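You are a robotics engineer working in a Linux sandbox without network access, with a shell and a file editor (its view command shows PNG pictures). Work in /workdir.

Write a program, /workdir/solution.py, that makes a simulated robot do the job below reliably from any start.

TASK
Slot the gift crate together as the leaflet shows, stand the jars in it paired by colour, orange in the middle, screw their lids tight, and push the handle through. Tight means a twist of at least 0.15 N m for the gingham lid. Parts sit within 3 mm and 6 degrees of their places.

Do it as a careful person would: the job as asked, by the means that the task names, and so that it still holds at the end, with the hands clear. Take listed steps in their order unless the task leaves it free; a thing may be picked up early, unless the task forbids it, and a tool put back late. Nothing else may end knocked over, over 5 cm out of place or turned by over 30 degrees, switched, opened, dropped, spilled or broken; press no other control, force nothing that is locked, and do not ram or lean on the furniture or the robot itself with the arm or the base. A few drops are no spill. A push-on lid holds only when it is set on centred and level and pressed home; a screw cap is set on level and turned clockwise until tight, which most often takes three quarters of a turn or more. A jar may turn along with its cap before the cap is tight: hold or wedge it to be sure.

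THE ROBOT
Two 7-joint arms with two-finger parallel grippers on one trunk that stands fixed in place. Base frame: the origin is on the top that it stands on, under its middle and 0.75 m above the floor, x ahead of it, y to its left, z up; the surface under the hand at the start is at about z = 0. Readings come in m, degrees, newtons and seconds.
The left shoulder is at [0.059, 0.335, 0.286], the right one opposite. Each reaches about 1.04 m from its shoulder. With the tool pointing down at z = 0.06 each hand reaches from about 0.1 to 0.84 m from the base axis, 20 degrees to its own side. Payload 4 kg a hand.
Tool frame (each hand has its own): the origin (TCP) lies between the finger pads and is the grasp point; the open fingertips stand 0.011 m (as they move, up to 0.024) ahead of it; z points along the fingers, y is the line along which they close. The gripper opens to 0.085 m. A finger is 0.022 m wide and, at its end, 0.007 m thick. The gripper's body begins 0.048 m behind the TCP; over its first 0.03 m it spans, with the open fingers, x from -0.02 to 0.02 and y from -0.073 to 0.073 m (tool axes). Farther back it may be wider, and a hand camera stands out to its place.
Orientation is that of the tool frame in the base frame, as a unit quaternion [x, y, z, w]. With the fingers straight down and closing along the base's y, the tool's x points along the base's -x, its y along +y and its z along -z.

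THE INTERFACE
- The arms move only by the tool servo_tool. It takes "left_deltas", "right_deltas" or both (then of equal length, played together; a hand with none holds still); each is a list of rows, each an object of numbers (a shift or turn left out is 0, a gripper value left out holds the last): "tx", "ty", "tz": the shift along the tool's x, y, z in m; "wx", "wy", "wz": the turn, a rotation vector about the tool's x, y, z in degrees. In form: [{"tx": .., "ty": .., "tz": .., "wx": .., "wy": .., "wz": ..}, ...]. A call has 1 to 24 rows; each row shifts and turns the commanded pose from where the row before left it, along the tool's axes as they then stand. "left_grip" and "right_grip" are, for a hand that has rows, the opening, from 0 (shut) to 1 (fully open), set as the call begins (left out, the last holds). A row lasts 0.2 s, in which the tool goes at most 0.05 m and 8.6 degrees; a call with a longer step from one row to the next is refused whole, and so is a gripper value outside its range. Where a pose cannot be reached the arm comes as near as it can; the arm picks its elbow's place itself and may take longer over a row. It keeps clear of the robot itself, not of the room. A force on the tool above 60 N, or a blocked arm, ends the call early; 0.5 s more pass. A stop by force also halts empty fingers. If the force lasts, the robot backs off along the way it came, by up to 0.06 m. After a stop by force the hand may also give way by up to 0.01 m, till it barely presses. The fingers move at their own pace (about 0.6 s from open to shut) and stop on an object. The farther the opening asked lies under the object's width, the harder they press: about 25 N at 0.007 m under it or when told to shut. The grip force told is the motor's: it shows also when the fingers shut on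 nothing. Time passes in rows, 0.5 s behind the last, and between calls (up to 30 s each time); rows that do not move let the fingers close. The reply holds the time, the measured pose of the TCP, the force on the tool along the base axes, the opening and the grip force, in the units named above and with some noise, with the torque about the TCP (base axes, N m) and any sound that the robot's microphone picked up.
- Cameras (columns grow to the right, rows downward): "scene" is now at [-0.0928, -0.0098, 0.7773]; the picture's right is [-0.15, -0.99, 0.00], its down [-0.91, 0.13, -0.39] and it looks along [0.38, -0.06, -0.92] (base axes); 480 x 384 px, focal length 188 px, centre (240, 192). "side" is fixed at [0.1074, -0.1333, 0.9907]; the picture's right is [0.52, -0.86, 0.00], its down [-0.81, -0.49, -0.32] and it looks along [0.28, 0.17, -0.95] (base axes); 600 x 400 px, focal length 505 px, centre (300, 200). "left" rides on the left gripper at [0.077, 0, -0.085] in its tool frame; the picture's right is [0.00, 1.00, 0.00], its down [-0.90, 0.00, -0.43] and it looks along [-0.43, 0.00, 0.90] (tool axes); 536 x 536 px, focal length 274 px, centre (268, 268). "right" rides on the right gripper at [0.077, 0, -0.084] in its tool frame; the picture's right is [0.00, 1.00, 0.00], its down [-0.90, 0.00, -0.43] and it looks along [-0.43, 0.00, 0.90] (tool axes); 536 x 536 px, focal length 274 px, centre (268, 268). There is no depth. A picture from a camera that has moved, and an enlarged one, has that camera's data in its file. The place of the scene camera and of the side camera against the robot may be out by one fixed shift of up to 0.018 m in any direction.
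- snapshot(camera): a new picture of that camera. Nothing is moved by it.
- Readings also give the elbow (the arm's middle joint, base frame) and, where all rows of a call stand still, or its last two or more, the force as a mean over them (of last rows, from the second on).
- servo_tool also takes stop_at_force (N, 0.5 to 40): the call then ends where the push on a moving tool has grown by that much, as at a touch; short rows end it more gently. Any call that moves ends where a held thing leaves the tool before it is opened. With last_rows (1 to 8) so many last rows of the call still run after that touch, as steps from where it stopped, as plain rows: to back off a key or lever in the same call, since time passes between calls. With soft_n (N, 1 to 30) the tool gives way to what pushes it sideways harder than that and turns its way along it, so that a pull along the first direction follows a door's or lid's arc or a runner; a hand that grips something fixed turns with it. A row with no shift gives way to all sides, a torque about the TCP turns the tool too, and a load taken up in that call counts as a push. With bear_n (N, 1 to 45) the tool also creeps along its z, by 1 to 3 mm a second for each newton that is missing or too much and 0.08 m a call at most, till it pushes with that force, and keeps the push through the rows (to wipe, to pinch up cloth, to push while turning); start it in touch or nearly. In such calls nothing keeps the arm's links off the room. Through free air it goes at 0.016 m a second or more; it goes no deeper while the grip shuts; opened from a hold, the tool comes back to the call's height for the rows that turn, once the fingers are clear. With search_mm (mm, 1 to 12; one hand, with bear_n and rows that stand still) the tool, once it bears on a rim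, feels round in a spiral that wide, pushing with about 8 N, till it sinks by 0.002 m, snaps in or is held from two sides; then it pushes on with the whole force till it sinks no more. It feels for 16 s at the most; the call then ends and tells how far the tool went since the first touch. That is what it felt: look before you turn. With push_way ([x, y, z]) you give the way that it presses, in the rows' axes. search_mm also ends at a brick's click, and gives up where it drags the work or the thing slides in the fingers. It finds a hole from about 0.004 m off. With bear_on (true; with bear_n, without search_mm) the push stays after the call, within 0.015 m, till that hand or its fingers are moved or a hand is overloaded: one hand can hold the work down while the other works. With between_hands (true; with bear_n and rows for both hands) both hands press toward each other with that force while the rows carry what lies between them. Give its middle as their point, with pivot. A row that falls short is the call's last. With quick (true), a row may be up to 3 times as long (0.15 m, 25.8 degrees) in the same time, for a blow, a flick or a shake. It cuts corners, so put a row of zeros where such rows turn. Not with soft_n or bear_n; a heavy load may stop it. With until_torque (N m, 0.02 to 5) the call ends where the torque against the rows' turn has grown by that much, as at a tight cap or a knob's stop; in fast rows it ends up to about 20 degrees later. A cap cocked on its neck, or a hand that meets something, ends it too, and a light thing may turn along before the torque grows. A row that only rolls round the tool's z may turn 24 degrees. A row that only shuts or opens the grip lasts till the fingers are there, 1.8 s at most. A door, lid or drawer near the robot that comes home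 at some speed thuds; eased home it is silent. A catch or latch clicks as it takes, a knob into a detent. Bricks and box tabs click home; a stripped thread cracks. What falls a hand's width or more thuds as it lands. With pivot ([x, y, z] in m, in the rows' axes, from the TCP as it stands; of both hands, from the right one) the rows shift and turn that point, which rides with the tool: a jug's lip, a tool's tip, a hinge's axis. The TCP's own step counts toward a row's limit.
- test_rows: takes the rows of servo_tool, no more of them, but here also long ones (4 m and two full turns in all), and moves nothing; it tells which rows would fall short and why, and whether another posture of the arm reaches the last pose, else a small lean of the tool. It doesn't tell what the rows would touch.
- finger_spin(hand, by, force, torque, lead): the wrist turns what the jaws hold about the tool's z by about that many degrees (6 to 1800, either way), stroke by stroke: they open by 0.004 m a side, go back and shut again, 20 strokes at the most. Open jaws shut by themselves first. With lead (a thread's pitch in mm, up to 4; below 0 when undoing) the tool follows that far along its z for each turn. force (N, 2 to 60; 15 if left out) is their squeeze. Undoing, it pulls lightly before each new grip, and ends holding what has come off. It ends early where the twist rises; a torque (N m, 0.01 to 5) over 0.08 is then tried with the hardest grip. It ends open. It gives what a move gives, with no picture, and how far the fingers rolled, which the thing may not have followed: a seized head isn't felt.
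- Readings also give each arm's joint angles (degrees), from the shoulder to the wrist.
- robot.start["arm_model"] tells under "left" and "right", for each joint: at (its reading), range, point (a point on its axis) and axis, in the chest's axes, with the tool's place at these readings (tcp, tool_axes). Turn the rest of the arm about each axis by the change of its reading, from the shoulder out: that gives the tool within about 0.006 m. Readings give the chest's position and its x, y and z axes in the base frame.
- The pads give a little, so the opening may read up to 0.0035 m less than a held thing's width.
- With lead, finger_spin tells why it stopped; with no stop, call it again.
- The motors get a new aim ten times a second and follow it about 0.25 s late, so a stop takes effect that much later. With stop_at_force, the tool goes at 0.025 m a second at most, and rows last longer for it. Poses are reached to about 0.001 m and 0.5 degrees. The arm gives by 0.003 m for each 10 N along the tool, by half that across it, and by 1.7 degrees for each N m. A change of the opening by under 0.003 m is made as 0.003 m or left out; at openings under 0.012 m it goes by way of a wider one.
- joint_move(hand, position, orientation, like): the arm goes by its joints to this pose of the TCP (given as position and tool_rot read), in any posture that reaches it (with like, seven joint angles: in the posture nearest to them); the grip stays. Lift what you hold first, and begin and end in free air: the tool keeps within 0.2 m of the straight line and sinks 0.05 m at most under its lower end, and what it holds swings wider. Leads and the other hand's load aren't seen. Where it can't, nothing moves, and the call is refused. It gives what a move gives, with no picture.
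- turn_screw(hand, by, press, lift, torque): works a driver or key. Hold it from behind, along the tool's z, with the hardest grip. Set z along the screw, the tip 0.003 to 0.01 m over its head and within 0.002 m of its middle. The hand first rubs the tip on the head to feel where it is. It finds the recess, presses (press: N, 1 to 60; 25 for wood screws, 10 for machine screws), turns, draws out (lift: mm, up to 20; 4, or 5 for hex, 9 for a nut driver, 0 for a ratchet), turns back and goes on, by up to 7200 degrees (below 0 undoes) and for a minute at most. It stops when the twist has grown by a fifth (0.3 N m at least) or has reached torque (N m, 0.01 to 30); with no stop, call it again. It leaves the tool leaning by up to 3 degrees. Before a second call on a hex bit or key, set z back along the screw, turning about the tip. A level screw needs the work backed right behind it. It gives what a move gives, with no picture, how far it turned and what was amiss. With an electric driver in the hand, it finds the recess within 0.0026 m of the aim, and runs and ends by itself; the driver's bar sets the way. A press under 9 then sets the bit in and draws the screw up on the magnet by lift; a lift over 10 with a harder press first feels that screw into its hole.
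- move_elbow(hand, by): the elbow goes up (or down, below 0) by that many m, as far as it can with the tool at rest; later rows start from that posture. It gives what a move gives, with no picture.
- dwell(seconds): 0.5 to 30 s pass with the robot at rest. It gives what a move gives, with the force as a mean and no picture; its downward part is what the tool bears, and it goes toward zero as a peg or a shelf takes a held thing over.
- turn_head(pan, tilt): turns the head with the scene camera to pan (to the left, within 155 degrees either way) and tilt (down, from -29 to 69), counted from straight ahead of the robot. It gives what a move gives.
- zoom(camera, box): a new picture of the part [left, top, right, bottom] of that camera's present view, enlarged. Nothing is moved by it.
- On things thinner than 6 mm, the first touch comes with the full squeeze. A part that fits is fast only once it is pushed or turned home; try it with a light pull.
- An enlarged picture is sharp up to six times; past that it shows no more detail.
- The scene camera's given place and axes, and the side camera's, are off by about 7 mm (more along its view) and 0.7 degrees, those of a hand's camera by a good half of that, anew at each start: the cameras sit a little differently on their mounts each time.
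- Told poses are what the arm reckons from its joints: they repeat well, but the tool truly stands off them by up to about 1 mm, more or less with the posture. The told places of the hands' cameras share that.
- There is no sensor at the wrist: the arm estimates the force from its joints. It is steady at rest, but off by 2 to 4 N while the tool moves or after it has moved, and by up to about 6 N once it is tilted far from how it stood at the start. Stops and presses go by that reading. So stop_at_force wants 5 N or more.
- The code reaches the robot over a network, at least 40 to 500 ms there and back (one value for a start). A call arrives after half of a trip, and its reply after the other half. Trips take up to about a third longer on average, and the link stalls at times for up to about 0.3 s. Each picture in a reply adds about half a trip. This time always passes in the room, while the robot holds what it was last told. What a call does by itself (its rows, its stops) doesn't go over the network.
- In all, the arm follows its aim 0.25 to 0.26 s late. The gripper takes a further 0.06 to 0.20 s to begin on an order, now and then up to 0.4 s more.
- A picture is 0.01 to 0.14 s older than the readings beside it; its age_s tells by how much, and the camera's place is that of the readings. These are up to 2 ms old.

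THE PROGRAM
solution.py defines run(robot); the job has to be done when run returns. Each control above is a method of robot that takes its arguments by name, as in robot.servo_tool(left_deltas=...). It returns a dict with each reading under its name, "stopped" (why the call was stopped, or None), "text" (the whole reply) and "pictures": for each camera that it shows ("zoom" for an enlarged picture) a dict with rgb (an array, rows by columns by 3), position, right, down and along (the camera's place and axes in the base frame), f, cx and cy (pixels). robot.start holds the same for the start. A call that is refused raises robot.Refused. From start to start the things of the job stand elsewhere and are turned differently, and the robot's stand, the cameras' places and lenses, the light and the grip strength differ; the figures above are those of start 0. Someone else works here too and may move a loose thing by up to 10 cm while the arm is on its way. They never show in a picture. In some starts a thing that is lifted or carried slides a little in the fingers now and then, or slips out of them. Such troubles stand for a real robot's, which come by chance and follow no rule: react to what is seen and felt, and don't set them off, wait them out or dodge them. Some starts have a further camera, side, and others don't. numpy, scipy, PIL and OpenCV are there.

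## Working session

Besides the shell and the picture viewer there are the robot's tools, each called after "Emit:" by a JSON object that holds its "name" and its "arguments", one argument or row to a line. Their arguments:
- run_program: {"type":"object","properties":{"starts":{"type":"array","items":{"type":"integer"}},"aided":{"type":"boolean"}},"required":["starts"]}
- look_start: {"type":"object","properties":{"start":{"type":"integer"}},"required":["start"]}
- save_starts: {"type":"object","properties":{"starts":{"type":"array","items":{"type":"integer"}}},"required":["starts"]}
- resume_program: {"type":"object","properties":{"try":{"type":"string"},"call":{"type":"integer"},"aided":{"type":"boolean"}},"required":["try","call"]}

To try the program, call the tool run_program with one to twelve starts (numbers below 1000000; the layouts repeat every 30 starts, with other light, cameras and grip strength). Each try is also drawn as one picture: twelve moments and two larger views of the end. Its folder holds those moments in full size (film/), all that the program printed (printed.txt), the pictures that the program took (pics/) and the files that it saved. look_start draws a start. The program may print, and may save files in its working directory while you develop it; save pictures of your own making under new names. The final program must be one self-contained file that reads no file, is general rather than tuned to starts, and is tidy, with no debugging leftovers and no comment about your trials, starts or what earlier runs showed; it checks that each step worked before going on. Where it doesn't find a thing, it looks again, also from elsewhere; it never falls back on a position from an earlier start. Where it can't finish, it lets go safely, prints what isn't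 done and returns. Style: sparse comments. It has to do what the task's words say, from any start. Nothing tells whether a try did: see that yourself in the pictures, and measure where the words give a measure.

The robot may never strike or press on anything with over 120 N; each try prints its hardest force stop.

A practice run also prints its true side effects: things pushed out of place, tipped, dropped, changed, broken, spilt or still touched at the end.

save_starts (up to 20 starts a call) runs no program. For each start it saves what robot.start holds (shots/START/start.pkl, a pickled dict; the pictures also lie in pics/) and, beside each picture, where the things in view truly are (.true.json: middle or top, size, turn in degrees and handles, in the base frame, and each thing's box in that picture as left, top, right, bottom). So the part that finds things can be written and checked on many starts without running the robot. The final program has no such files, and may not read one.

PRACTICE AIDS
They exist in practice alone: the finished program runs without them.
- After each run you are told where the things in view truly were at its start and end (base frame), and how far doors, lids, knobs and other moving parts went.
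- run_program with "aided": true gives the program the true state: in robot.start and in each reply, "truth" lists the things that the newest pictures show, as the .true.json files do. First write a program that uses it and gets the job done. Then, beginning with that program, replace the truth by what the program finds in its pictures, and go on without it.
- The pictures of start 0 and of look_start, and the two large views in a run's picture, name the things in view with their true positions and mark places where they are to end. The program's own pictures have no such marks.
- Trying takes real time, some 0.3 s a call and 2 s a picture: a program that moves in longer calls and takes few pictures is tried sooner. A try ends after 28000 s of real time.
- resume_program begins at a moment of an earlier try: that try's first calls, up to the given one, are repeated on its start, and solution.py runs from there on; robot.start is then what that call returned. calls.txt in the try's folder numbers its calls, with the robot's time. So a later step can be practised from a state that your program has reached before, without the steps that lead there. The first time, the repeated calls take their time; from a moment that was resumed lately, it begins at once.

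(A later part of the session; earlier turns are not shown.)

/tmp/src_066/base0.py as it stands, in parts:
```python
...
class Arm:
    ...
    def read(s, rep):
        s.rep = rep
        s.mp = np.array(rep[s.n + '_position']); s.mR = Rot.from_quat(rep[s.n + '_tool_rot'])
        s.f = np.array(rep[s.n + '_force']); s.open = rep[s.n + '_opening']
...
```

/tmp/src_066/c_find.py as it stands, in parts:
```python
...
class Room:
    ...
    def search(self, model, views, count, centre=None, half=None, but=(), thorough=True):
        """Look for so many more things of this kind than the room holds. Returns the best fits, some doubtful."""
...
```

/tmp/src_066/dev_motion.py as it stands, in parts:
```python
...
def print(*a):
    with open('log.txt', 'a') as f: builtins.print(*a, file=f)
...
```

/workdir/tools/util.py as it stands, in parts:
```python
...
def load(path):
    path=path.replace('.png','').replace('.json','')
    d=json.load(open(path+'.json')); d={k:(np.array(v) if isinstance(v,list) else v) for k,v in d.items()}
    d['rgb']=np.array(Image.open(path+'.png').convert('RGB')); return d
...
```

View /workdir/v/m.png

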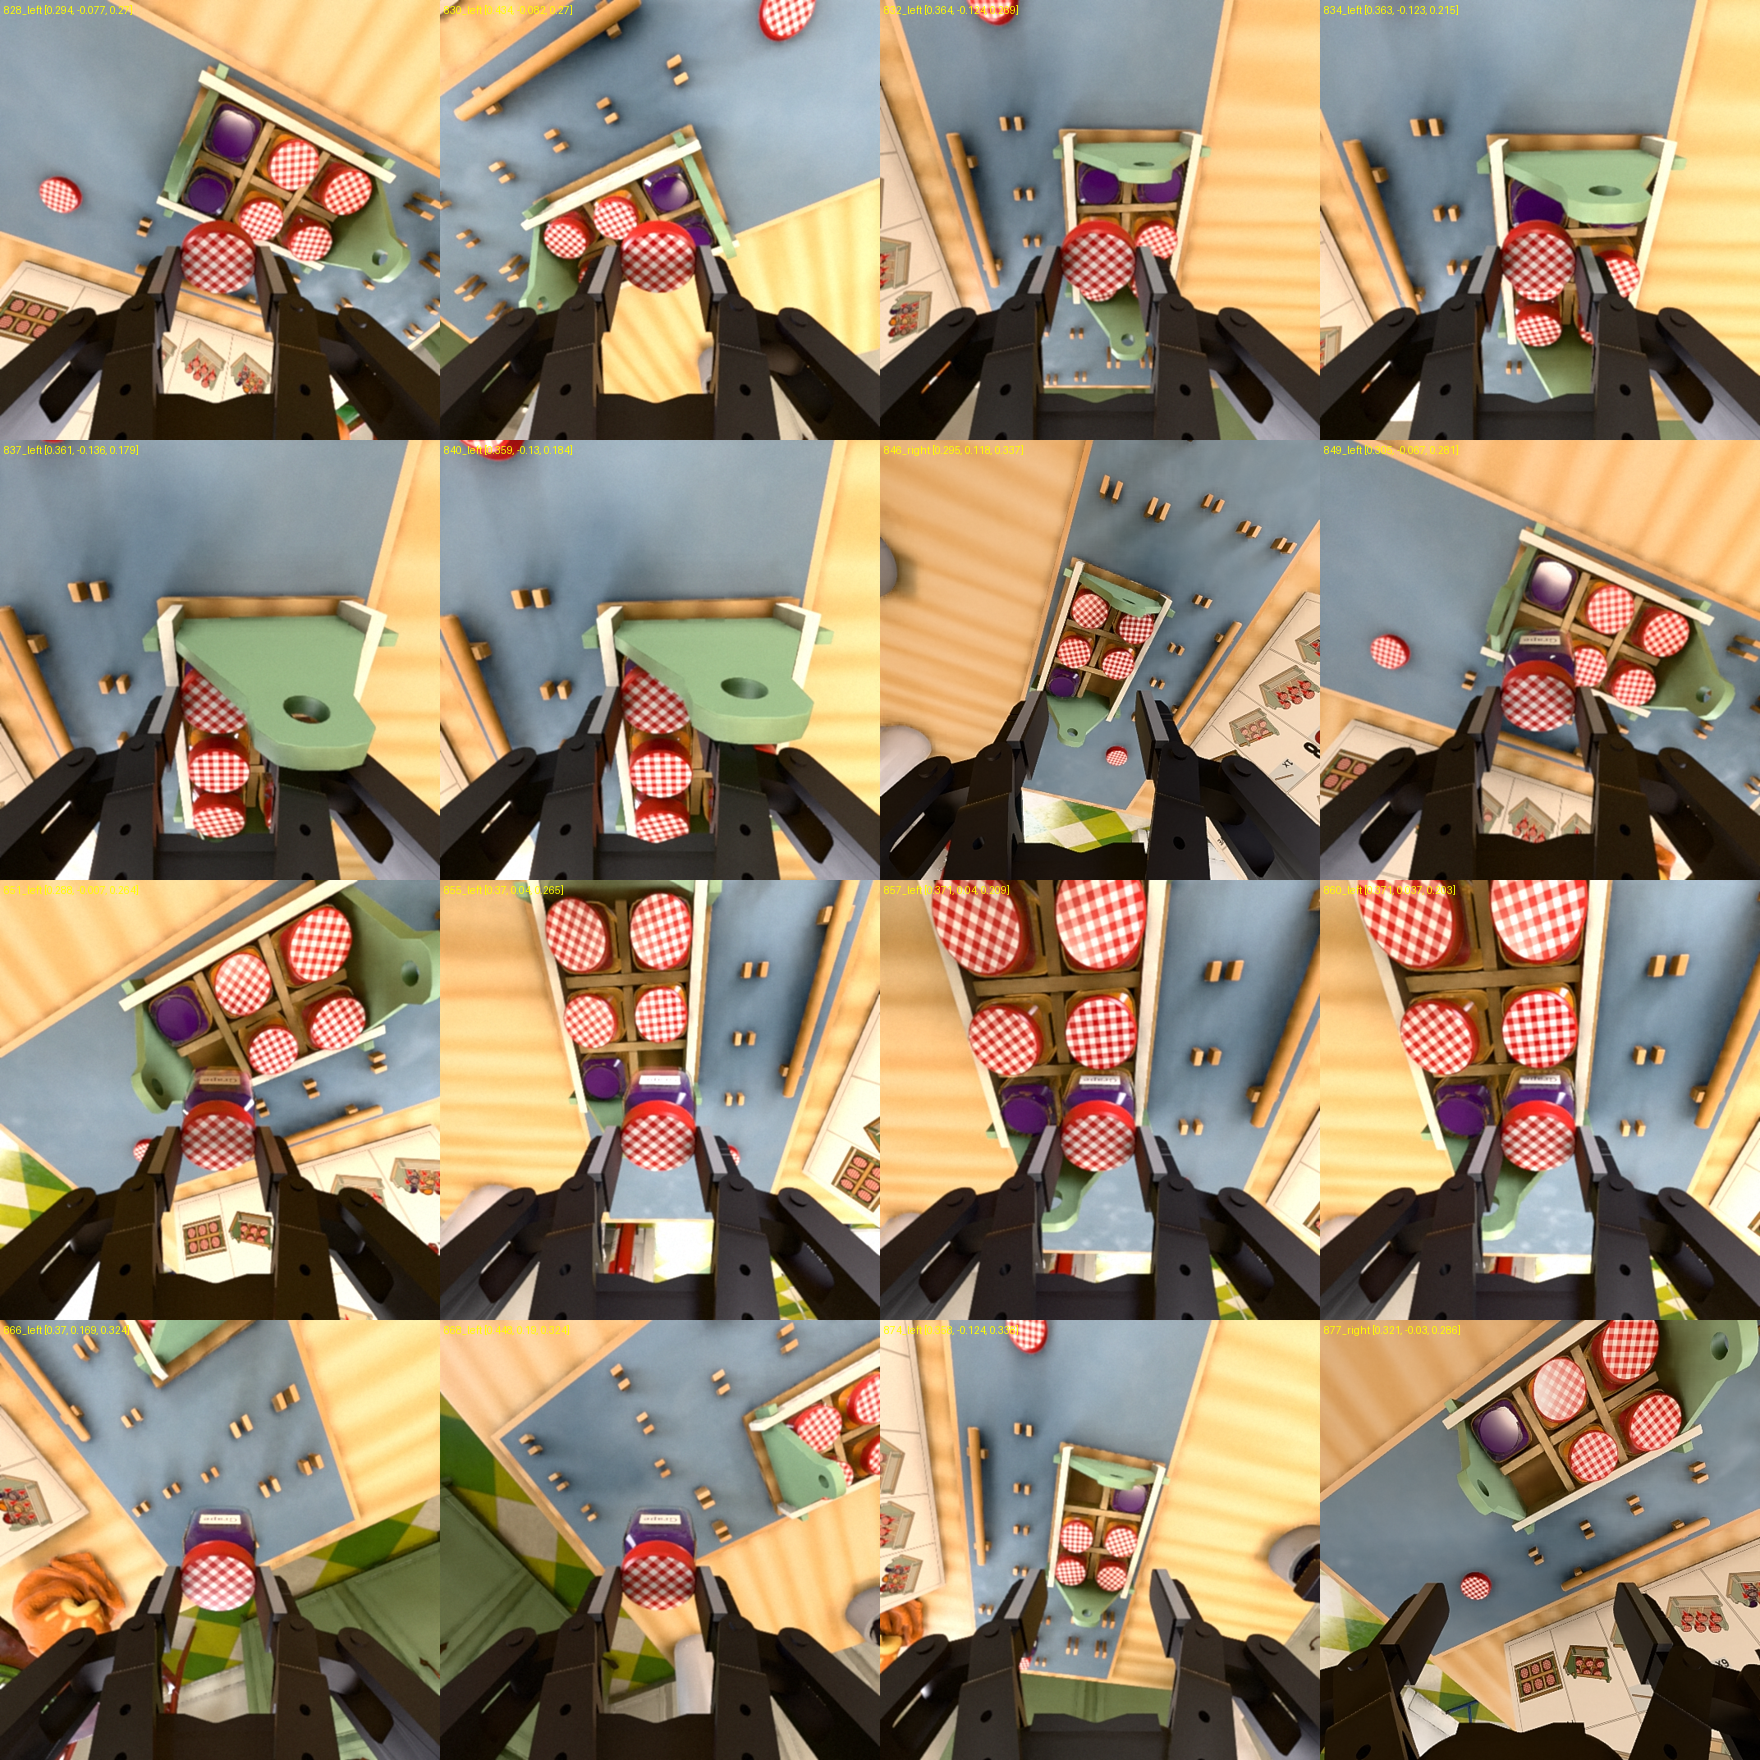

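```bash
cd /workdir; grep -n "def measure_held" -A40 src/*.py | cut -c1-170; grep -n "class Planner" -A150 src/e_plan.py | cut -c1-170
```

```text
src/c_find.py:414:    def measure_held(self, lid, view):
src/c_find.py-415-        """Measure a lid that may have tipped or slid. Its outline and the fingers' middle tell its checks apart."""
src/c_find.py-416-        axes, near, best = view.tool[:3, :3], self.nearby(LID, lid.T, [lid]), (0.0, lid.T, 0.0)
src/c_find.py-417-
src/c_find.py-418-        def off_centre(T):
src/c_find.py-419-            return apply(inverse(view.tool), T[:3, 3])[1]
src/c_find.py-420-
src/c_find.py-421-        for tilt, slide in product((0, -15, 15, -30, 30, -45, 45), (0, -4 * MM, 4 * MM)):
src/c_find.py-422-            start = shifted(lid.T, axes @ [slide, -off_centre(lid.T), 0], spin(axes[:, 1] * np.radians(tilt)))
src/c_find.py-423-            T, score = fit_checks(start, [view], (3, 0.7, 2, 0.4, 5, 6), near, axes)
src/c_find.py-424-            merit = score + agreement(LID, T, [view], near) / 2 - 0.1 * max(abs(off_centre(T)) / MM - 0.5, 0)
src/c_find.py-425-            best = max(best, (merit, T, score), key=lambda found: found[0])
src/c_find.py-426-            if best[0] > 0.85:
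src/c_find.py-427-                break
src/c_find.py-428-        return best[1:]
src/c_find.py-429-
src/c_find.py-430-    def seat(self, thing, T, height):
src/c_find.py-431-        """Make a thing part of the crate, level at this height."""
src/c_find.py-432-        seen = inverse(self.frame) @ T
src/c_find.py-433-        thing.seat = pose([*seen[:2, 3], height], rot('z', heading(seen[:3, 0])))
src/c_find.py-434-        thing.T = self.frame @ thing.seat
src/c_find.py-435-
src/c_find.py-436-    def locate_jar(self, jar, views):
src/c_find.py-437-        """Measure where an open jar stands in its cell."""
src/c_find.py-438-        T, score = max((fit(JAR, shifted(jar.T, beside), views, (2, 2, 0, 0, 0, 6), (4, 3, 2, 1.5, 1.5),
src/c_find.py-439-                            self.nearby(JAR, jar.T, [jar]))
src/c_find.py-440-                        for beside in [0, *ring(3 * MM, 0, 6)]), key=lambda found: found[1])
src/c_find.py-441-        trace('locate jar', score)  # dbg
src/c_find.py-442-        if score > 0.55:
src/c_find.py-443-            self.seat(jar, T, jar.seat[2, 3])
src/c_find.py-444-
src/c_find.py-445-    def jar_turn(self, jar, T, view, about):
src/c_find.py-446-        """How far a jar at the pose T is turned, given roughly how far."""
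src/c_find.py-447-        fits = [fit(JAR, T @ pose(R=rot('z', about + more)), [view], (0.5, 0.5, 0, 0, 0, 5), (4, 3, 2, 1.5, 1.5),
src/c_find.py-448-                    self.nearby(JAR, T, [jar]))
src/c_find.py-449-                for more in (0, -8, 8)]
src/c_find.py-450-        return wrap(heading(max(fits, key=lambda found: found[1])[0][:3, 0]) - heading(T[:3, 0]))
src/c_find.py-451-
src/c_find.py-452-    def settle(self, thing, views, near):
src/c_find.py-453-        """Rest a thing level on what is under it, if the pictures agree."""
src/c_find.py-454-        k = np.argmax(np.abs(thing.T[2, :3]))
133:class Planner:
134-    """Chooses arms and grasps for taking a thing and bringing it to one of its goal poses."""
135-
136-    def __init__(self, room, thing, goals, views=(), failures=(), before=None, steepest=None):
137-        self.room, self.thing, self.goals, self.views, self.failures = room, thing, goals, views, failures
138-        self.obstacles = sorted((other for other in room.fixtures + room.things if other is not thing),
139-                                key=lambda other: gap(thing.model, thing.T, other.model, other.T, 0.03))
140-        self.before, self.known, self.steepest = before, {}, steepest or (24 if thing.model is JAR else 35)
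141-
142-    def effort(self, arm, tool, steepest=60):
143-        if angle_between(tool[:3, 2], -UP) > steepest:
144-            return np.inf
145-        stance = arm.stance_for(tool)
146-        if not arm.reaches(stance, 0):
147-            return np.inf
148-        failed = sum(17 * close_to(where, tool, 0.012, 25) + 3 * close_to(where, tool, 0.05, 181)
149-                     for who, where in self.failures if who is arm)
150-        return ((angle_between(tool[:3, 2], -UP) / 14) ** 2 + 4 * max(0, 1 - arm.yaw_room(stance) / 30)
151-                + 15 * max(0, -arm.side * stance[1]) + 8 * (not arm.reaches(stance, 0.008)) + failed)
152-
153-    def crowding(self, tool, *openings):
154-        key = (*(tool[:3].ravel() * 3000).round(), *openings)
155-        if key not in self.known:
156-            self.known[key] = 0.0
157-            for other in self.obstacles:
158-                room = min(gap(hand(opening), tool, other.model, other.T, 8 * MM) for opening in openings)
159-                self.known[key] += (4 - room / (2 * MM)) ** 2 if room > 0.3 * MM else np.inf
160-                if np.isinf(self.known[key]):
161-                    break
162-        return self.known[key]
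163-
164-    def blindness(self, arm, goal, G):
165-        """A cost for setting a lid on where one of the crate's ends hides it from the hand's camera."""
166-        ends = [(END, other.T) for other in self.obstacles if other.model is END and self.thing.model is LID]
167-        return 10 * hidden(apply(goal, ring(0.01, 0.005, 6)), apply(goal @ G, arm.camera[:3, 3]), ends).mean()
168-
169-    def taking(self, arm, grasp, exact, steepest=60):
170-        tool = self.thing.T @ grasp.G
171-        cost = grasp.cost + self.effort(arm, tool, steepest)
172-        if self.before:
173-            cost += 6 * (arm is not self.before[0]) + 2 * (not close_to(tool, self.before[1], 1, 9))
174-        if exact and cost < np.inf:
175-            tips = box((-0.012, 0, 0.012), np.outer((-1, 1), grasp.entry / 2 + np.array([0, 0.004, 0.009])).ravel(),
176-                       [tip_reach(grasp.width) - 0.003])
177-            cost += (self.crowding(tool, grasp.entry, grasp.width)
178-                     + 40 * self.room.unswept(apply(tool, tips), self.views))
179-        return cost
180-
181-    def placing(self, arm, G, opening, exact=True):
182-        """The cost of the best goal for a hand at G, and that goal."""
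183-        best = np.inf, None
184-        for goal in self.goals:
185-            cost = self.effort(arm, goal @ G, self.steepest)
186-            if exact and cost < best[0]:
187-                cost += self.crowding(goal @ G, opening) + self.blindness(arm, goal, G)
188-            if cost < best[0]:
189-                best = cost, goal
190-        return best
191-
192-    def seating(self, arm, grasp, exact):
193-        if (arm, grasp, exact) not in self.known:
194-            cost = self.placing(arm, grasp.G, grasp.release, exact)[0] if grasp.final else np.inf
195-            self.known[arm, grasp, exact] = cost
196-        return self.known[arm, grasp, exact]
197-
198-    def goal(self, arm):
199-        """The best goal for the thing as the hand now holds it, or None."""
200-        return self.placing(arm, inverse(arm.in_hand), arm.grasp.release)[1] if arm.grasp.final else None
201-
202-    def partner(self, arm, grasp, G, banned=()):
203-        """The best grasp for the other hand to take over with, while this one holds the thing at G."""
204-        def cost(second, exact):
205-            spread = angle_between(G[:3, 2], second.G[:3, 2])
206-            if spread < 65 or any(close_to(second.G, other.G, 0.01, 20) for other in banned):
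207-                return np.inf
208-            own = second.cost + 6 * (spread > 135)
209-            total = own + self.seating(arm.other, second, False)
210-            if exact and total < np.inf:
211-                room = gap(hand(grasp.entry), G, hand(second.entry), second.G, 0.02)
212-                if room < 7 * MM:
213-                    return np.inf
214-                total = own + (10 - room / (2 * MM)) ** 2 / 4 + self.seating(arm.other, second, True)
215-            return total
216-        return cheapest([second for second in grasps(self.thing.model) if second.final and second.G[2, 2] < -0.9],
217-                        cost, 30)
218-
219-    def choose(self, arms):
220-        """An arm and a grasp, or None: straight to the goal, else by a change of hands, else to set the thing down."""
221-        def direct(option, exact):
222-            cost = self.taking(*option, exact) if option[1].final else np.inf
223-            return cost + self.seating(*option, exact) if cost < np.inf else cost
224-
225-        def handed(option, exact):
226-            cost = self.taking(*option, exact)
227-            return cost + self.partner(*option, option[1].G)[0] if exact and cost < np.inf else cost
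228-
229-        def anyhow(option, exact):
230-            return self.taking(*option, exact, 70) + 15 * (self.thing.model in (JAR, LID) and option[1].G[2, 2] > -0.6)
231-
232-        def askew(option, exact):
233-            cost, grasp = anyhow(option, exact), option[1]
234-            if exact and cost < np.inf and gap(hand(grasp.entry), grasp.G, model, np.eye(4), MM) < 0:
235-                return np.inf
236-            return cost
237-
238-        model = self.thing.model
239-        tiers = [(direct, grasps(model), 200, 110)]
240-        if self.room.threaded(self.thing):
241-            outer = apply(inverse(self.thing.T), self.room.frame[:3, 3] + UP * 0.12)[2]
242-            tips = [grasp for grasp in grasps(model) if grasp.final and grasp.G[2, 3] * outer < 0]
243-            tiers = [(direct, tips, 200, 110), (anyhow, tips, 50, np.inf)]
244-        else:
245-            if isinstance(model, Plate) or model is not HANDLE and self.thing.T[2, 2] < 0.7:
246-                tiers.append((handed, grasps(model), 25, 110))
247-            tiers += [(anyhow, grasps(model) + makeshifts(model), 50, np.inf), (askew, rolled(model), 30, np.inf)]
248-        for cost, choices, most, limit in tiers:
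249-            total, option = cheapest(product(arms, choices), cost, most)
250-            if total < limit:
251-                trace('plan', cost.__name__, self.thing.model.name, total, option[0].name, option[0].stance_for(self.thing.T @ option[1].G), option[1].entry)  # dbg
252-                return option
253-        return None
254-
255-    def pushing(self, arms):
256-        """An arm, where its shut fingers start and the way they push: toward the most room, a jar toward upright."""
257-        def cost(option, exact):
258-            arm, tool, way = option
259-            total = self.effort(arm, tool) + 15 * (way @ thing.T[:3, 2]) * (thing.model is JAR) + 15
260-            if exact and total < np.inf:
261-                pushed = shifted(thing.T, way * 0.015 + UP * 0.004)
262-                total += self.crowding(tool, 0) + self.crowding(shifted(tool, way * 0.015), 0)
263-                total -= sum(gap(thing.model, pushed, other.model, other.T, 0) for other in self.obstacles) / MM
264-            return total
265-
266-        thing, options = self.thing, []
267-        skin = apply(thing.T, thing.model.skin)
268-        for depth, way, turn in product((0.012, 0.006), ring(1, 0, 16), range(0, 360, 90)):
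269-            level = max(skin[:, 2].max() - depth, skin[:, 2].min() + 2 * MM)
270-            tool = pose([*skin[skin[:, 2] > level, :2].mean(0), level + tip_reach(0)], facing(heading(way) + turn))
271-            while gap(hand(0), tool, thing.model, thing.T, 3 * MM) < 3 * MM:
272-                tool = shifted(tool, -way * 2 * MM)
273-            options += [(arm, tool, way) for arm in arms]
274-        return cheapest(options, cost)[1]
275-
276-
277-def cheapest(options, cost, most=200):
278-    """The option of least exact cost. The rough cost is never more than the exact one."""
279-    best, tested = (np.inf, None), 0
280-    for rough, option in sorted(((cost(option, False), option) for option in options), key=lambda entry: entry[0]):
281-        if rough >= best[0] or tested >= most:
282-            break
283-        exact = cost(option, True)
```

```bash
cd /workdir; cat tools/off.py | head -90; cat src/z_debug.py | head -150; for n in 834 837 840 857 860; do cat runs/066_start191/pics/${n}_left.json; echo; done
```

```text
import sys,time; sys.path.insert(0,'tools'); sys.path.insert(0,'.')
import solution as S, det, dev, pickle, numpy as np
from solution import *
from dev import draw, draw_solid, mont, load, truth
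S.trace=lambda *a: print(*map(S.fmt,a))
for name in ('View','Mount'): setattr(dev,name,getattr(S,name))
for n in ('find_base','calibrate','Room'): setattr(det,n,getattr(S,n))
class Rb: pass
def survey_job(s):
    views,room=det.setup(f'runs/012_start{s}')
    rb=Rb(); rb.start=pickle.load(open(f'shots/{s%30}/start.pkl','rb'))
    job=Job(rb); job.room=room
    for a in job.arms: a.stance=a.park; a.tool=frame_of(a.park)
    return job,views
def replay(run):
    d=pickle.load(open(run+'/looks.pkl','rb')); mounts={}
    for n,(e,g) in d['mounts'].items(): mounts[n]=S.Mount(); mounts[n].error,mounts[n].gain=e,g
    import glob; out=[]
    files={n:sorted(f for f in glob.glob(f'{run}/pics/*_{n}.png') if not f.endswith(f'/000_{n}.png')) for n in mounts}
    for n in files: files[n].sort(key=lambda f:int(f.split('/')[-1].split('_')[0]))
    for n in files:
        k=sum(l['arm']==n for l in d['looks']); files[n]=files[n][len(files[n])-k:] if 'end real' in open(run+'/log.txt').read() else files[n]
    for l in d['looks']:
        f=files[l['arm']].pop(0)
        v=S.View(load(f),mounts[l['arm']],l['tool'],l['opening'],[(hand(l['other'][0]),l['other'][1])]); v.info=l; v.file=f; v.call=l['call']; out.append(v)
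    return out
class R(Room):
    def __init__(s,d,state=None):
        s.frame=d['frame']; s.things=[]
        if state:
            st=pickle.load(open(state,'rb')); s.__dict__.update(st['rest'])
            s.fixtures=[Thing(Solid(p),T) for p,T in st['fixtures']]; s.leaflet=s.fixtures[2] if len(s.fixtures)>2 else None
        for name,T,score,jam,seat in d['things']:
            t=Thing(S.MODELS[name],T,score); t.jam,t.seat=jam,seat; s.things.append(t)
from PIL import Image
def crop(v,centre,half=45,k=5,marks=()):
    c=np.round(v.project(np.asarray(centre))).astype(int); im=cv2.copyMakeBorder(v.rgb.astype(np.uint8),300,300,300,300,0)
    im=cv2.resize(im[300+c[1]-half:300+c[1]+half,300+c[0]-half:300+c[0]+half],None,fx=k,fy=k,interpolation=cv2.INTER_CUBIC)
    for pts,col in marks:
        for p in (v.project(pts)-c+half+0.5)*k-0.5: cv2.circle(im,(int(round(p[0])),int(round(p[1]))),1,col,-1)
    return im
def sheet(ims,n=4,path='v/m.png'):
    ims=list(ims); ims+=[ims[0]*0]*(-len(ims)%n)
    Image.fromarray(np.vstack([np.hstack(ims[i:i+n]) for i in range(0,len(ims),n)])).save(path)
def job_at(run, call, state=None):
    """A job with the room as it was at the last look up to this call."""
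    import glob
    vs=replay(run); v=[v for v in vs if v.call<=call][-1]
    rb=Rb(); rb.start=pickle.load(open('shots/0/start.pkl','rb'))
    job=Job(rb); job.room=R(v.info['things'], state or sorted(glob.glob(run+'/state*.pkl'))[0])
    for a in job.arms:
        a.stance=a.park; a.tool=frame_of(a.park); a.mount=next(w.mount for w in vs if w.info['arm']==a.name)
        if a.name==v.info['arm']:
            a.tool=v.tool; a.opening=v.opening; a.stance=a.stance_for(v.tool)
            if v.info['held']:
                a.in_hand=v.info['held'][1]; a.held=min(job.room.things,key=lambda t:np.linalg.norm(t.place-(v.tool@a.in_hand)[:3,3]))
        else: a.opening,a.tool=v.info['other']; a.stance=a.stance_for(a.tool)
    return job,[w for w in vs if w.call<=call]


import builtins, time, pickle, os, resource
cv2.setNumThreads(1)
np.set_printoptions(precision=4, suppress=True, linewidth=200)
STATE = dict(calls=0, truth=[], t=0, looks=[], t0=time.time(), job=None)
MODELS = {m.name: m for m in (BASE, END, SIDE, LONG, SHORT, JAR, LID, HANDLE)}
def fmt(a):
    if isinstance(a, (float, np.floating)): return '%.4g' % a
    if isinstance(a, np.ndarray) and a.shape == (4, 4): return '%s y%.2f' % ((a[:3, 3] * 1000).round(1), heading(a[:3, 0]))
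    if isinstance(a, (tuple, list)): return '(' + ' '.join(map(fmt, a)) + ')'
    return str(a)
def trace(*a):
    with open('log.txt', 'a') as f: builtins.print('%d %.0f' % (STATE['calls'], STATE['t']), *map(fmt, a), file=f)
def heard(reply, why):
    sounds = [l for l in reply['text'].split('\n') if 'sound' in l or 'heard' in l or 'microphone' in l]
    if sounds or why: trace('  ..', (why or '')[:100], sounds or '', [l[:200] for l in reply['text'].split('\n') if 'out of reach' in l] or '')
def drift(arm, path, options):
    with open('drift.txt', 'a') as f: builtins.print(STATE['calls'], arm.name[0], 'H' if arm.held else '-', len(path) - 1, '%.0f' % (1000 * np.linalg.norm(path[0][:3] - path[-1][:3])), list(options), ((arm.measured(arm.stance[3]) - arm.stance) * [1e3, 1e3, 1e3, 1, 1, 1]).round(1), arm.joints.round(), file=f)
def looked(arm, view, reply):
    drift(arm, [arm.stance], {'look': 1})
    STATE['looks'].append(dict(call=STATE['calls'], arm=arm.name, tool=view.tool, opening=view.opening, other=(arm.other.opening, arm.other.tool),
        held=arm.held and (arm.held.model.name, arm.in_hand), truth=reply.get('truth'), things=dump(STATE['job'].room) if STATE['job'].room else None))
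def dump(room):
    return dict(frame=room.frame, things=[(t.model.name, t.T, t.score, t.jam, t.seat) for t in room.things])
def compare(tag, thing):
    c = [t for t in STATE['truth'] if thing.model.name in t['name']]
    if not c: return trace(tag, thing.model.name, thing.T, 'tilt %.1f' % angle_between(thing.T[:3, 2], UP))
    t = min(c, key=lambda t: np.linalg.norm(t['centre'] - thing.place))
    if np.linalg.norm(t['centre'] - thing.place) > 0.03: return trace(tag, thing.model.name, thing.T, 'tilt %.1f' % angle_between(thing.T[:3, 2], UP))
    trace(tag, thing.model.name, 'err', ((thing.place - t['centre']) * 1000).round(1), 'true', np.array(t['centre']), 'yaw %.1f/%s' % (heading(thing.T[:3, 0]), t['yaw']), 'tilt %.1f/%s' % (angle_between(thing.T[:3, 2], UP), t.get('tilt')))
def save(job):
    pickle.dump(dict(drops=STATE.get('drops'), looks=STATE['looks'], mounts={a.name: (a.mount.error, a.mount.gain) for a in job.arms}), open('looks.pkl', 'wb'))
def checkpoint(job, step):
    r = job.room; k = job.steps.index(step) if step else len(job.steps)
    STATE['dropped'] = 0
    if MORE is not None and k > STATE.setdefault('first', k) + MORE: raise Trouble('enough')
    trace('=== step', k, step and step.name, 'real %.0f' % (time.time() - STATE['t0']))
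    pickle.dump(dict(calls=STATE['calls'], room=dump(r), done=[s.thing and r.things.index(s.thing) for s in job.steps],
        rest={n: getattr(r, n) for n in ('centre', 'half', 'tray', 'tray_half')}, fixtures=[(f.model.pieces, f.T) for f in r.fixtures],
        arms=[(a.stance, a.mount.error, a.mount.gain, a.camera) for a in job.arms]), open('state%d.pkl' % k, 'wb'))
    save(job)
def restore(job):
    STATE['job'] = job
    if not RESUME: return False
    d = pickle.load(open(RESUME, 'rb')); STATE['calls'] = d['calls']
    r = job.room = Room.__new__(Room); r.__dict__.update(d['rest']); r.frame = d['room']['frame']; r.things = []
    r.fixtures = [Thing(Solid(p), T) for p, T in d['fixtures']]; r.leaflet = r.fixtures[2] if len(r.fixtures) > 2 else None
    for name, T, score, jam, seat in d['room']['things']:
        t = Thing(MODELS[name], T, score); t.jam, t.seat = jam, seat; r.things.append(t)
    for s, k in zip(job.steps, d['done']): s.thing = k and r.things[k]; s.done = bool(k)
    for a, (stance, error, gain, camera) in zip(job.arms, d['arms']):
        a.stance, a.mount.error, a.mount.gain, a.camera, a.looks = stance, error, gain, camera, 1 if '016' in RESUME else 15
    if AT:
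        look = [l for l in pickle.load(open(os.path.dirname(RESUME) + '/looks.pkl', 'rb'))['looks'] if l['call'] <= AT][-1]
        drop = ([x for x in pickle.load(open(os.path.dirname(RESUME) + '/looks.pkl', 'rb'))['drops'] or [] if AT - 3 <= x['call'] <= AT] or [None])[-1]
        STATE['calls'] = AT; r.frame = look['things']['frame']
        loose = []
        for name, T, score, jam, seat in look['things']['things']:
            if seat is None: t = Thing(MODELS[name], T, score); t.jam = jam; loose.append(t)
        ref = look['tool'][:3, 3]
        gone = drop and min((t for t in loose if t.model.name == drop['name'] and t.jam == drop['jam']), key=lambda t: np.linalg.norm(t.place - ref))
        r.things = [t for t in r.things if t.seat is not None] + [t for t in loose if t is not gone]
        for t in r.things:
            if t.seat is not None: t.T = r.frame @ t.seat
        for a in job.arms: a.stance = a.measured(heading(a.tool[:3, 3] - a.shoulder) + a.side * (160 - a.joints[6])); a.asked = 0 if a.opening < 0.004 else a.opening
        for t in loose: t.misses = MISSES * (angle_between(t.T[:3, 2], UP) > 30 and t.model is not HANDLE)
        if drop: job.lost = drop['T'][:3, 3]; job.dropped = drop['T']; job.rise()
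    return True
def finish(job):
    save(job); trace('=== end real %.0f' % (time.time() - STATE['t0']), 'cpu %.0f' % time.process_time(), 'MB', resource.getrusage(resource.RUSAGE_SELF).ru_maxrss // 1024)
def dropping(robot, k):
    """Test aid: open the fingers in mid carry now and then."""
    arm = next((a for a in STATE['job'].arms if a.held and a.name + '_deltas' in k), None) if STATE['job'] else None
    if arm is None or 'stop_at_force' in k or arm.name + '_grip' in k or arm.other.held: return None
    rng = STATE.setdefault('rng', np.random.default_rng(int(abs(robot.start['left_position'][0]) * 1e4) + SEED))
    if STATE.get('carry') is not arm.grasp or STATE.get('carried') is not arm.held or STATE.get('tries') != arm.held.tries:
        STATE['carry'], STATE['carried'], STATE['tries'] = arm.grasp, arm.held, arm.held.tries
        chance = DROP.get(arm.held.model.name, 0) * STATE.get('armed', 1) * (STATE.get('dropped', 0) < 1)
        STATE['left'] = (rng.integers(3, 6) if rng.random() < 0.25 else rng.integers(6, 26)) if rng.random() < chance else 1e9
    rows = k[arm.name + '_deltas']
    if STATE['left'] > len(rows):
        STATE['left'] -= len(rows); return None
    n, key = max(int(STATE['left']), 1), arm.name + '_deltas'
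    STATE['left'] = 1e9; STATE['calls'] += 3; STATE['dropped'] = STATE.get('dropped', 0) + 1
    lean = rng.normal(0, 3, 2) * (n > 2 or arm.held.place[2] > 0.09) * (not STATE['job'].room.threaded(arm.held))
    reply = robot.servo_tool(**{key: rows[:n] + [dict(wx=float(np.clip(lean[0], -5, 5)), wy=float(np.clip(lean[1], -5, 5)))] * (3 if n < 22 else 0)})
    arm.read(reply); trace('DROPPING', arm.held.model.name, arm.held.T, 'tilt %.0f' % angle_between(arm.held.T[:3, 2], UP))
    STATE.setdefault('drops', []).append(dict(call=STATE['calls'], name=arm.held.model.name, jam=arm.held.jam, T=arm.held.T))
    robot.servo_tool(**{key: (rows[n:n + 2] + [{}] * 4)[:4], arm.name + '_grip': float(min((arm.opening + 0.007) / 0.085, 1))})
    reply = dict(robot.servo_tool(**{key: [{}] * 2, arm.name + '_grip': 0.0 if not STATE['job'].room.threaded(arm.held) else 0.3}))
    reply['stopped'] = 'the held thing left the tool (forced)'
    return reply
def gather(job):
    restore(job); job.get_bearings(); STATE['armed'] = 0
    built = [7, 7, 4, 2, 7, 0][int(abs(job.robot.start['left_position'][0]) * 1e4) % 6]
    order = job.steps[:built] + job.steps[built:7] + [job.steps[k] for k in (19, 7, 13, 9, 14, 11, 15, 8, 16, 10, 17)][:11 if built == 7 else 5]
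    for k, step in enumerate(order):
        checkpoint(job, step); STATE['dropped'] = 0
        if k < built:
            job.carry_out(step); continue
        STATE['armed'] = 1
        try:
            arm = job.fetch(step, 0)
            for _ in range(3):
                job.travel(arm, arm.stance_for(pose([*(job.room.frame @ step.seat)[:2, 3], 0.2], arm.tool[:3, :3])))
                job.travel(arm, arm.park)
        except (Trouble, job.robot.Refused) as trouble:
            trace('TROUBLE', trouble); job.rise()
        if job.lost is not None:
            place, job.lost = job.lost, None
            try: job.look_about(place, 0, slanted=True)
            except Trouble as trouble: trace('TROUBLE', trouble); job.rise()
    checkpoint(job, None)
class Spy:
    def __init__(self, robot):
        self.robot, self.start, self.Refused = robot, dict(robot.start), robot.Refused
        if RESUME: self.start['pictures'] = pickle.load(open('/workdir/shots/0/start.pkl', 'rb'))['pictures']
    def __getattr__(self, name):
        def call(**k):
            reply = dropping(self.robot, k) if name == 'servo_tool' and DROP else None
            if reply is None:
                STATE['calls'] += 1
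                reply = getattr(self.robot, name)(**k)
            STATE['truth'] = reply.get('truth') or STATE['truth']; STATE['t'] = reply.get('time_s', STATE['t'])
            return reply
        return call
plain_run = run
def run(robot):
    if GATHER: Job.work = gather
    if CATCH:
        plain_descend = Lowering.descend
        def descend(self, x, y):
            if self.part.model is not SIDE or STATE.get('caught'): return plain_descend(self, x, y)
            STATE['caught'] = 1; dx, dy, yaw = CATCH; trace('CATCH', CATCH)
            a = self.stance(dx, dy, 50, yaw); self.arm.move(a, a, step=0.01)
            return [a], self.press(self.stance(dx, dy, -2.5, yaw))
        Lowering.descend = descend
    try:
        plain_run(Spy(robot))
    except Exception:
        import traceback; trace(traceback.format_exc()); save(STATE['job']); raise
{"position": [0.3626, -0.1228, 0.2146], "right": [-0.9998, 0.0211, -0.0065], "down": [0.0161, 0.8985, 0.4387], "along": [0.015, 0.4385, -0.8986], "f": 274.2, "cx": 268.0, "cy": 268.0, "age_s": 0.122}
{"position": [0.3606, -0.1357, 0.1795], "right": [-0.9995, 0.03, -0.0155], "down": [0.0201, 0.898, 0.4395], "along": [0.0271, 0.439, -0.8981], "f": 274.2, "cx": 268.0, "cy": 268.0, "age_s": 0.129}
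{"position": [0.3592, -0.1296, 0.1841], "right": [-0.9985, 0.0531, -0.0145], "down": [0.0433, 0.9197, 0.3904], "along": [0.0342, 0.3892, -0.9206], "f": 274.2, "cx": 268.0, "cy": 268.0, "age_s": 0.123}
{"position": [0.371, 0.0402, 0.2087], "right": [0.999, -0.0332, -0.0315], "down": [-0.0125, -0.8603, 0.5096], "along": [-0.044, -0.5087, -0.8598], "f": 274.2, "cx": 268.0, "cy": 268.0, "age_s": 0.134}
{"position": [0.3713, 0.0368, 0.2025], "right": [0.999, -0.0334, -0.031], "down": [-0.013, -0.8605, 0.5092], "along": [-0.0437, -0.5083, -0.8601], "f": 274.2, "cx": 268.0, "cy": 268.0, "age_s": 0.133}
```

```bash
cd /workdir; grep -l "the lid catches" runs/*/printed.txt | wc -l; grep -c "the lid catches" runs/0{37,39,40,57,66}_*/printed.txt | grep -v ":0"; python3 - <<'E'
import glob,json,re,collections
for pre in ('039','040','057','066'):
    for run in sorted(glob.glob(f'runs/{pre}_*')):
        fs=sorted(glob.glob(run+'/pics/*.json'),key=lambda f:int(f.split('/')[-1].split('_')[0]))
        out=[]
        prev=None
        for f in fs:
            j=json.load(open(f)); 
            if 'position' not in j: continue
            p=j['position']
            if 0.17<p[2]<0.19 and abs(p[0]-0.34)<0.06 and 0.115<abs(p[1])<0.15 and j['along'][1]*p[1]<0 and prev is not None and 0.205<prev[2]<0.225: out.append(f.split('/')[-1][:-5])
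            prev=p
        print(run,out)
E
```

```text
9
runs/037_start123/printed.txt:3
runs/040_start146/printed.txt:1
runs/040_start163/printed.txt:2
runs/057_start174/printed.txt:1
runs/057_start181/printed.txt:1
runs/066_start191/printed.txt:5
runs/039_start130 ['463_right', '865_left']
runs/039_start132 []
runs/039_start134 []
runs/039_start135 ['491_right']
runs/039_start136 ['866_left']
runs/039_start137 ['492_right', '576_right']
runs/039_start138 ['479_right', '556_right']
runs/039_start139 ['500_right', '580_right', '795_left']
runs/039_start140 ['513_right', '941_left']
runs/039_start141 ['459_right']
runs/039_start142 []
runs/039_start143 ['549_right']
runs/040_start144 ['476_right', '560_right']
runs/040_start145 ['475_right', '560_right']
runs/040_start146 []
runs/040_start147 ['975_left']
runs/040_start148 ['602_right']
runs/040_start149 ['495_right']
runs/040_start150 ['540_right']
runs/040_start151 ['550_right']
runs/040_start153 ['572_right']
runs/040_start155 ['674_right']
runs/040_start162 ['552_right', '859_left']
runs/040_start163 ['944_left', '1028_left', '1139_left']
runs/057_start170 []
runs/057_start171 ['557_right']
runs/057_start172 []
runs/057_start173 []
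runs/057_start174 ['622_right']
runs/057_start175 ['487_right']
runs/057_start176 ['583_right']
runs/057_start177 []
runs/057_start178 ['464_right', '552_right']
runs/057_start179 []
runs/057_start180 ['529_right', '609_right']
runs/057_start181 ['579_right', '664_right']
runs/066_start182 ['496_right', '581_right']
runs/066_start183 ['482_right']
runs/066_start184 []
runs/066_start185 ['549_right']
runs/066_start186 ['493_right']
runs/066_start187 ['764_left']
runs/066_start188 ['553_right']
runs/066_start189 ['494_right']
runs/066_start190 ['468_right']
runs/066_start191 ['497_right', '837_left']
runs/066_start192 []
runs/066_start193 ['501_right', '901_left']
```

```bash
cd /workdir; python3 - <<'E'
import glob,re
n=0
for pre in ('039','040','057'):
    for run in sorted(glob.glob(f'runs/{pre}_*')):
        try: L=open(run+'/log.txt').read().split('\n')
        except: continue
        cur=None; seq=[]
        for l in L:
            if '=== step' in l:
                if cur and 'lid' in cur:
                    n+=1
                    if sum(s.startswith('L') for s in seq)>1 or any(s.startswith('H') and float(s[1:5])<0.6 for s in seq): print(run[5:],cur,' '.join(seq))
                cur=' '.join(l.split()[4:7]); seq=[]; on=False
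            m=re.search(r'\d lowered (-?[\d.e-]+)$',l)
            if m: seq.append('L%.1f'%float(m.group(1))); on=True
            m=re.search(r'held (\d\.\d\d) lid.*tilt ([\d.]+)',l)
            if m and seq and seq[-1].startswith('L'): seq.append('H%s/%s'%m.groups())
print(n)
E
```

```text
039_start137 14 cherry lid L-0.2 H0.55/0.6
039_start137 17 grape lid L0.2 H0.56/0.5
039_start139 14 cherry lid L0.1 H0.59/0.3
039_start140 18 grape lid L-0.7 H0.59/0.3
040_start145 13 cherry lid L0.1 H0.59/0.4
040_start146 16 apricot lid L4.3 H0.66/0.5 L4.4 H0.65/0.0 L4.2 H0.67/0.7 L4.2 H0.62/0.1 L4.1 H0.61/0.8 L3.8 H0.61/2.3 L4.2 H0.64/1.1 L4.3 H0.64/1.2 L4.4 H0.69/0.1 L4.3 H0.63/0.2 L4.5 H0.65/0.2 L4.2 H0.64/0.4 L4.4 H0.66/0.8 L4.3 H0.63/0.4 L4.3 H0.56/0.4 L4.2 H0.64/1.2 L3.6 H0.61/4.0 L3.9 H0.64/0.3 L3.7 H0.63/1.6 L4.1 H0.66/0.3 L3.6 H0.64/3.1 L4.0 H0.63/3.6 L3.6 H0.64/4.3 L2.7 H0.62/0.6 L-1.1 H0.62/0.5
040_start148 13 cherry lid L2.1 H0.79/0.1 L1.8 H0.80/0.1 L1.5 H0.80/0.1 L1.7 H0.80/0.1 L1.8 H0.80/0.1 L1.7 H0.79/0.1 L1.7 H0.82/0.1 L1.6 H0.81/0.1 L1.6 H0.79/0.2 L1.8 H0.79/0.3 L1.7 H0.81/0.1 L1.6 H0.81/0.2 L1.7 H0.80/0.2 L1.5 H0.80/0.2
040_start148 14 cherry lid L1.6 H0.70/0.3 L1.4 H0.69/0.4
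040_start153 13 cherry lid L2.6 H0.72/0.2 L-1.0 H0.68/0.5
040_start162 18 grape lid L-0.8 H0.58/2.0
040_start163 17 grape lid L0.4 H0.52/0.9
040_start163 18 grape lid L4.3 H0.54/2.8 L5.1 H0.54/1.4 L5.1 H0.58/1.1 L5.1 H0.00/0.3 L4.9 H0.60/1.0 L5.4 H0.00/0.2 L1.4 H0.00/0.2 L1.4 H0.00/0.2 L1.8 H0.00/0.2 L1.7 H0.00/0.2 L5.6 H0.54/0.4 L4.9 H0.00/0.3 L1.2 H0.00/0.3 L1.1 H0.00/0.3 L1.3 H0.00/0.3 L1.2 H0.00/0.3 L5.6 H0.57/11.7 L0.1 H0.68/0.4
144
```

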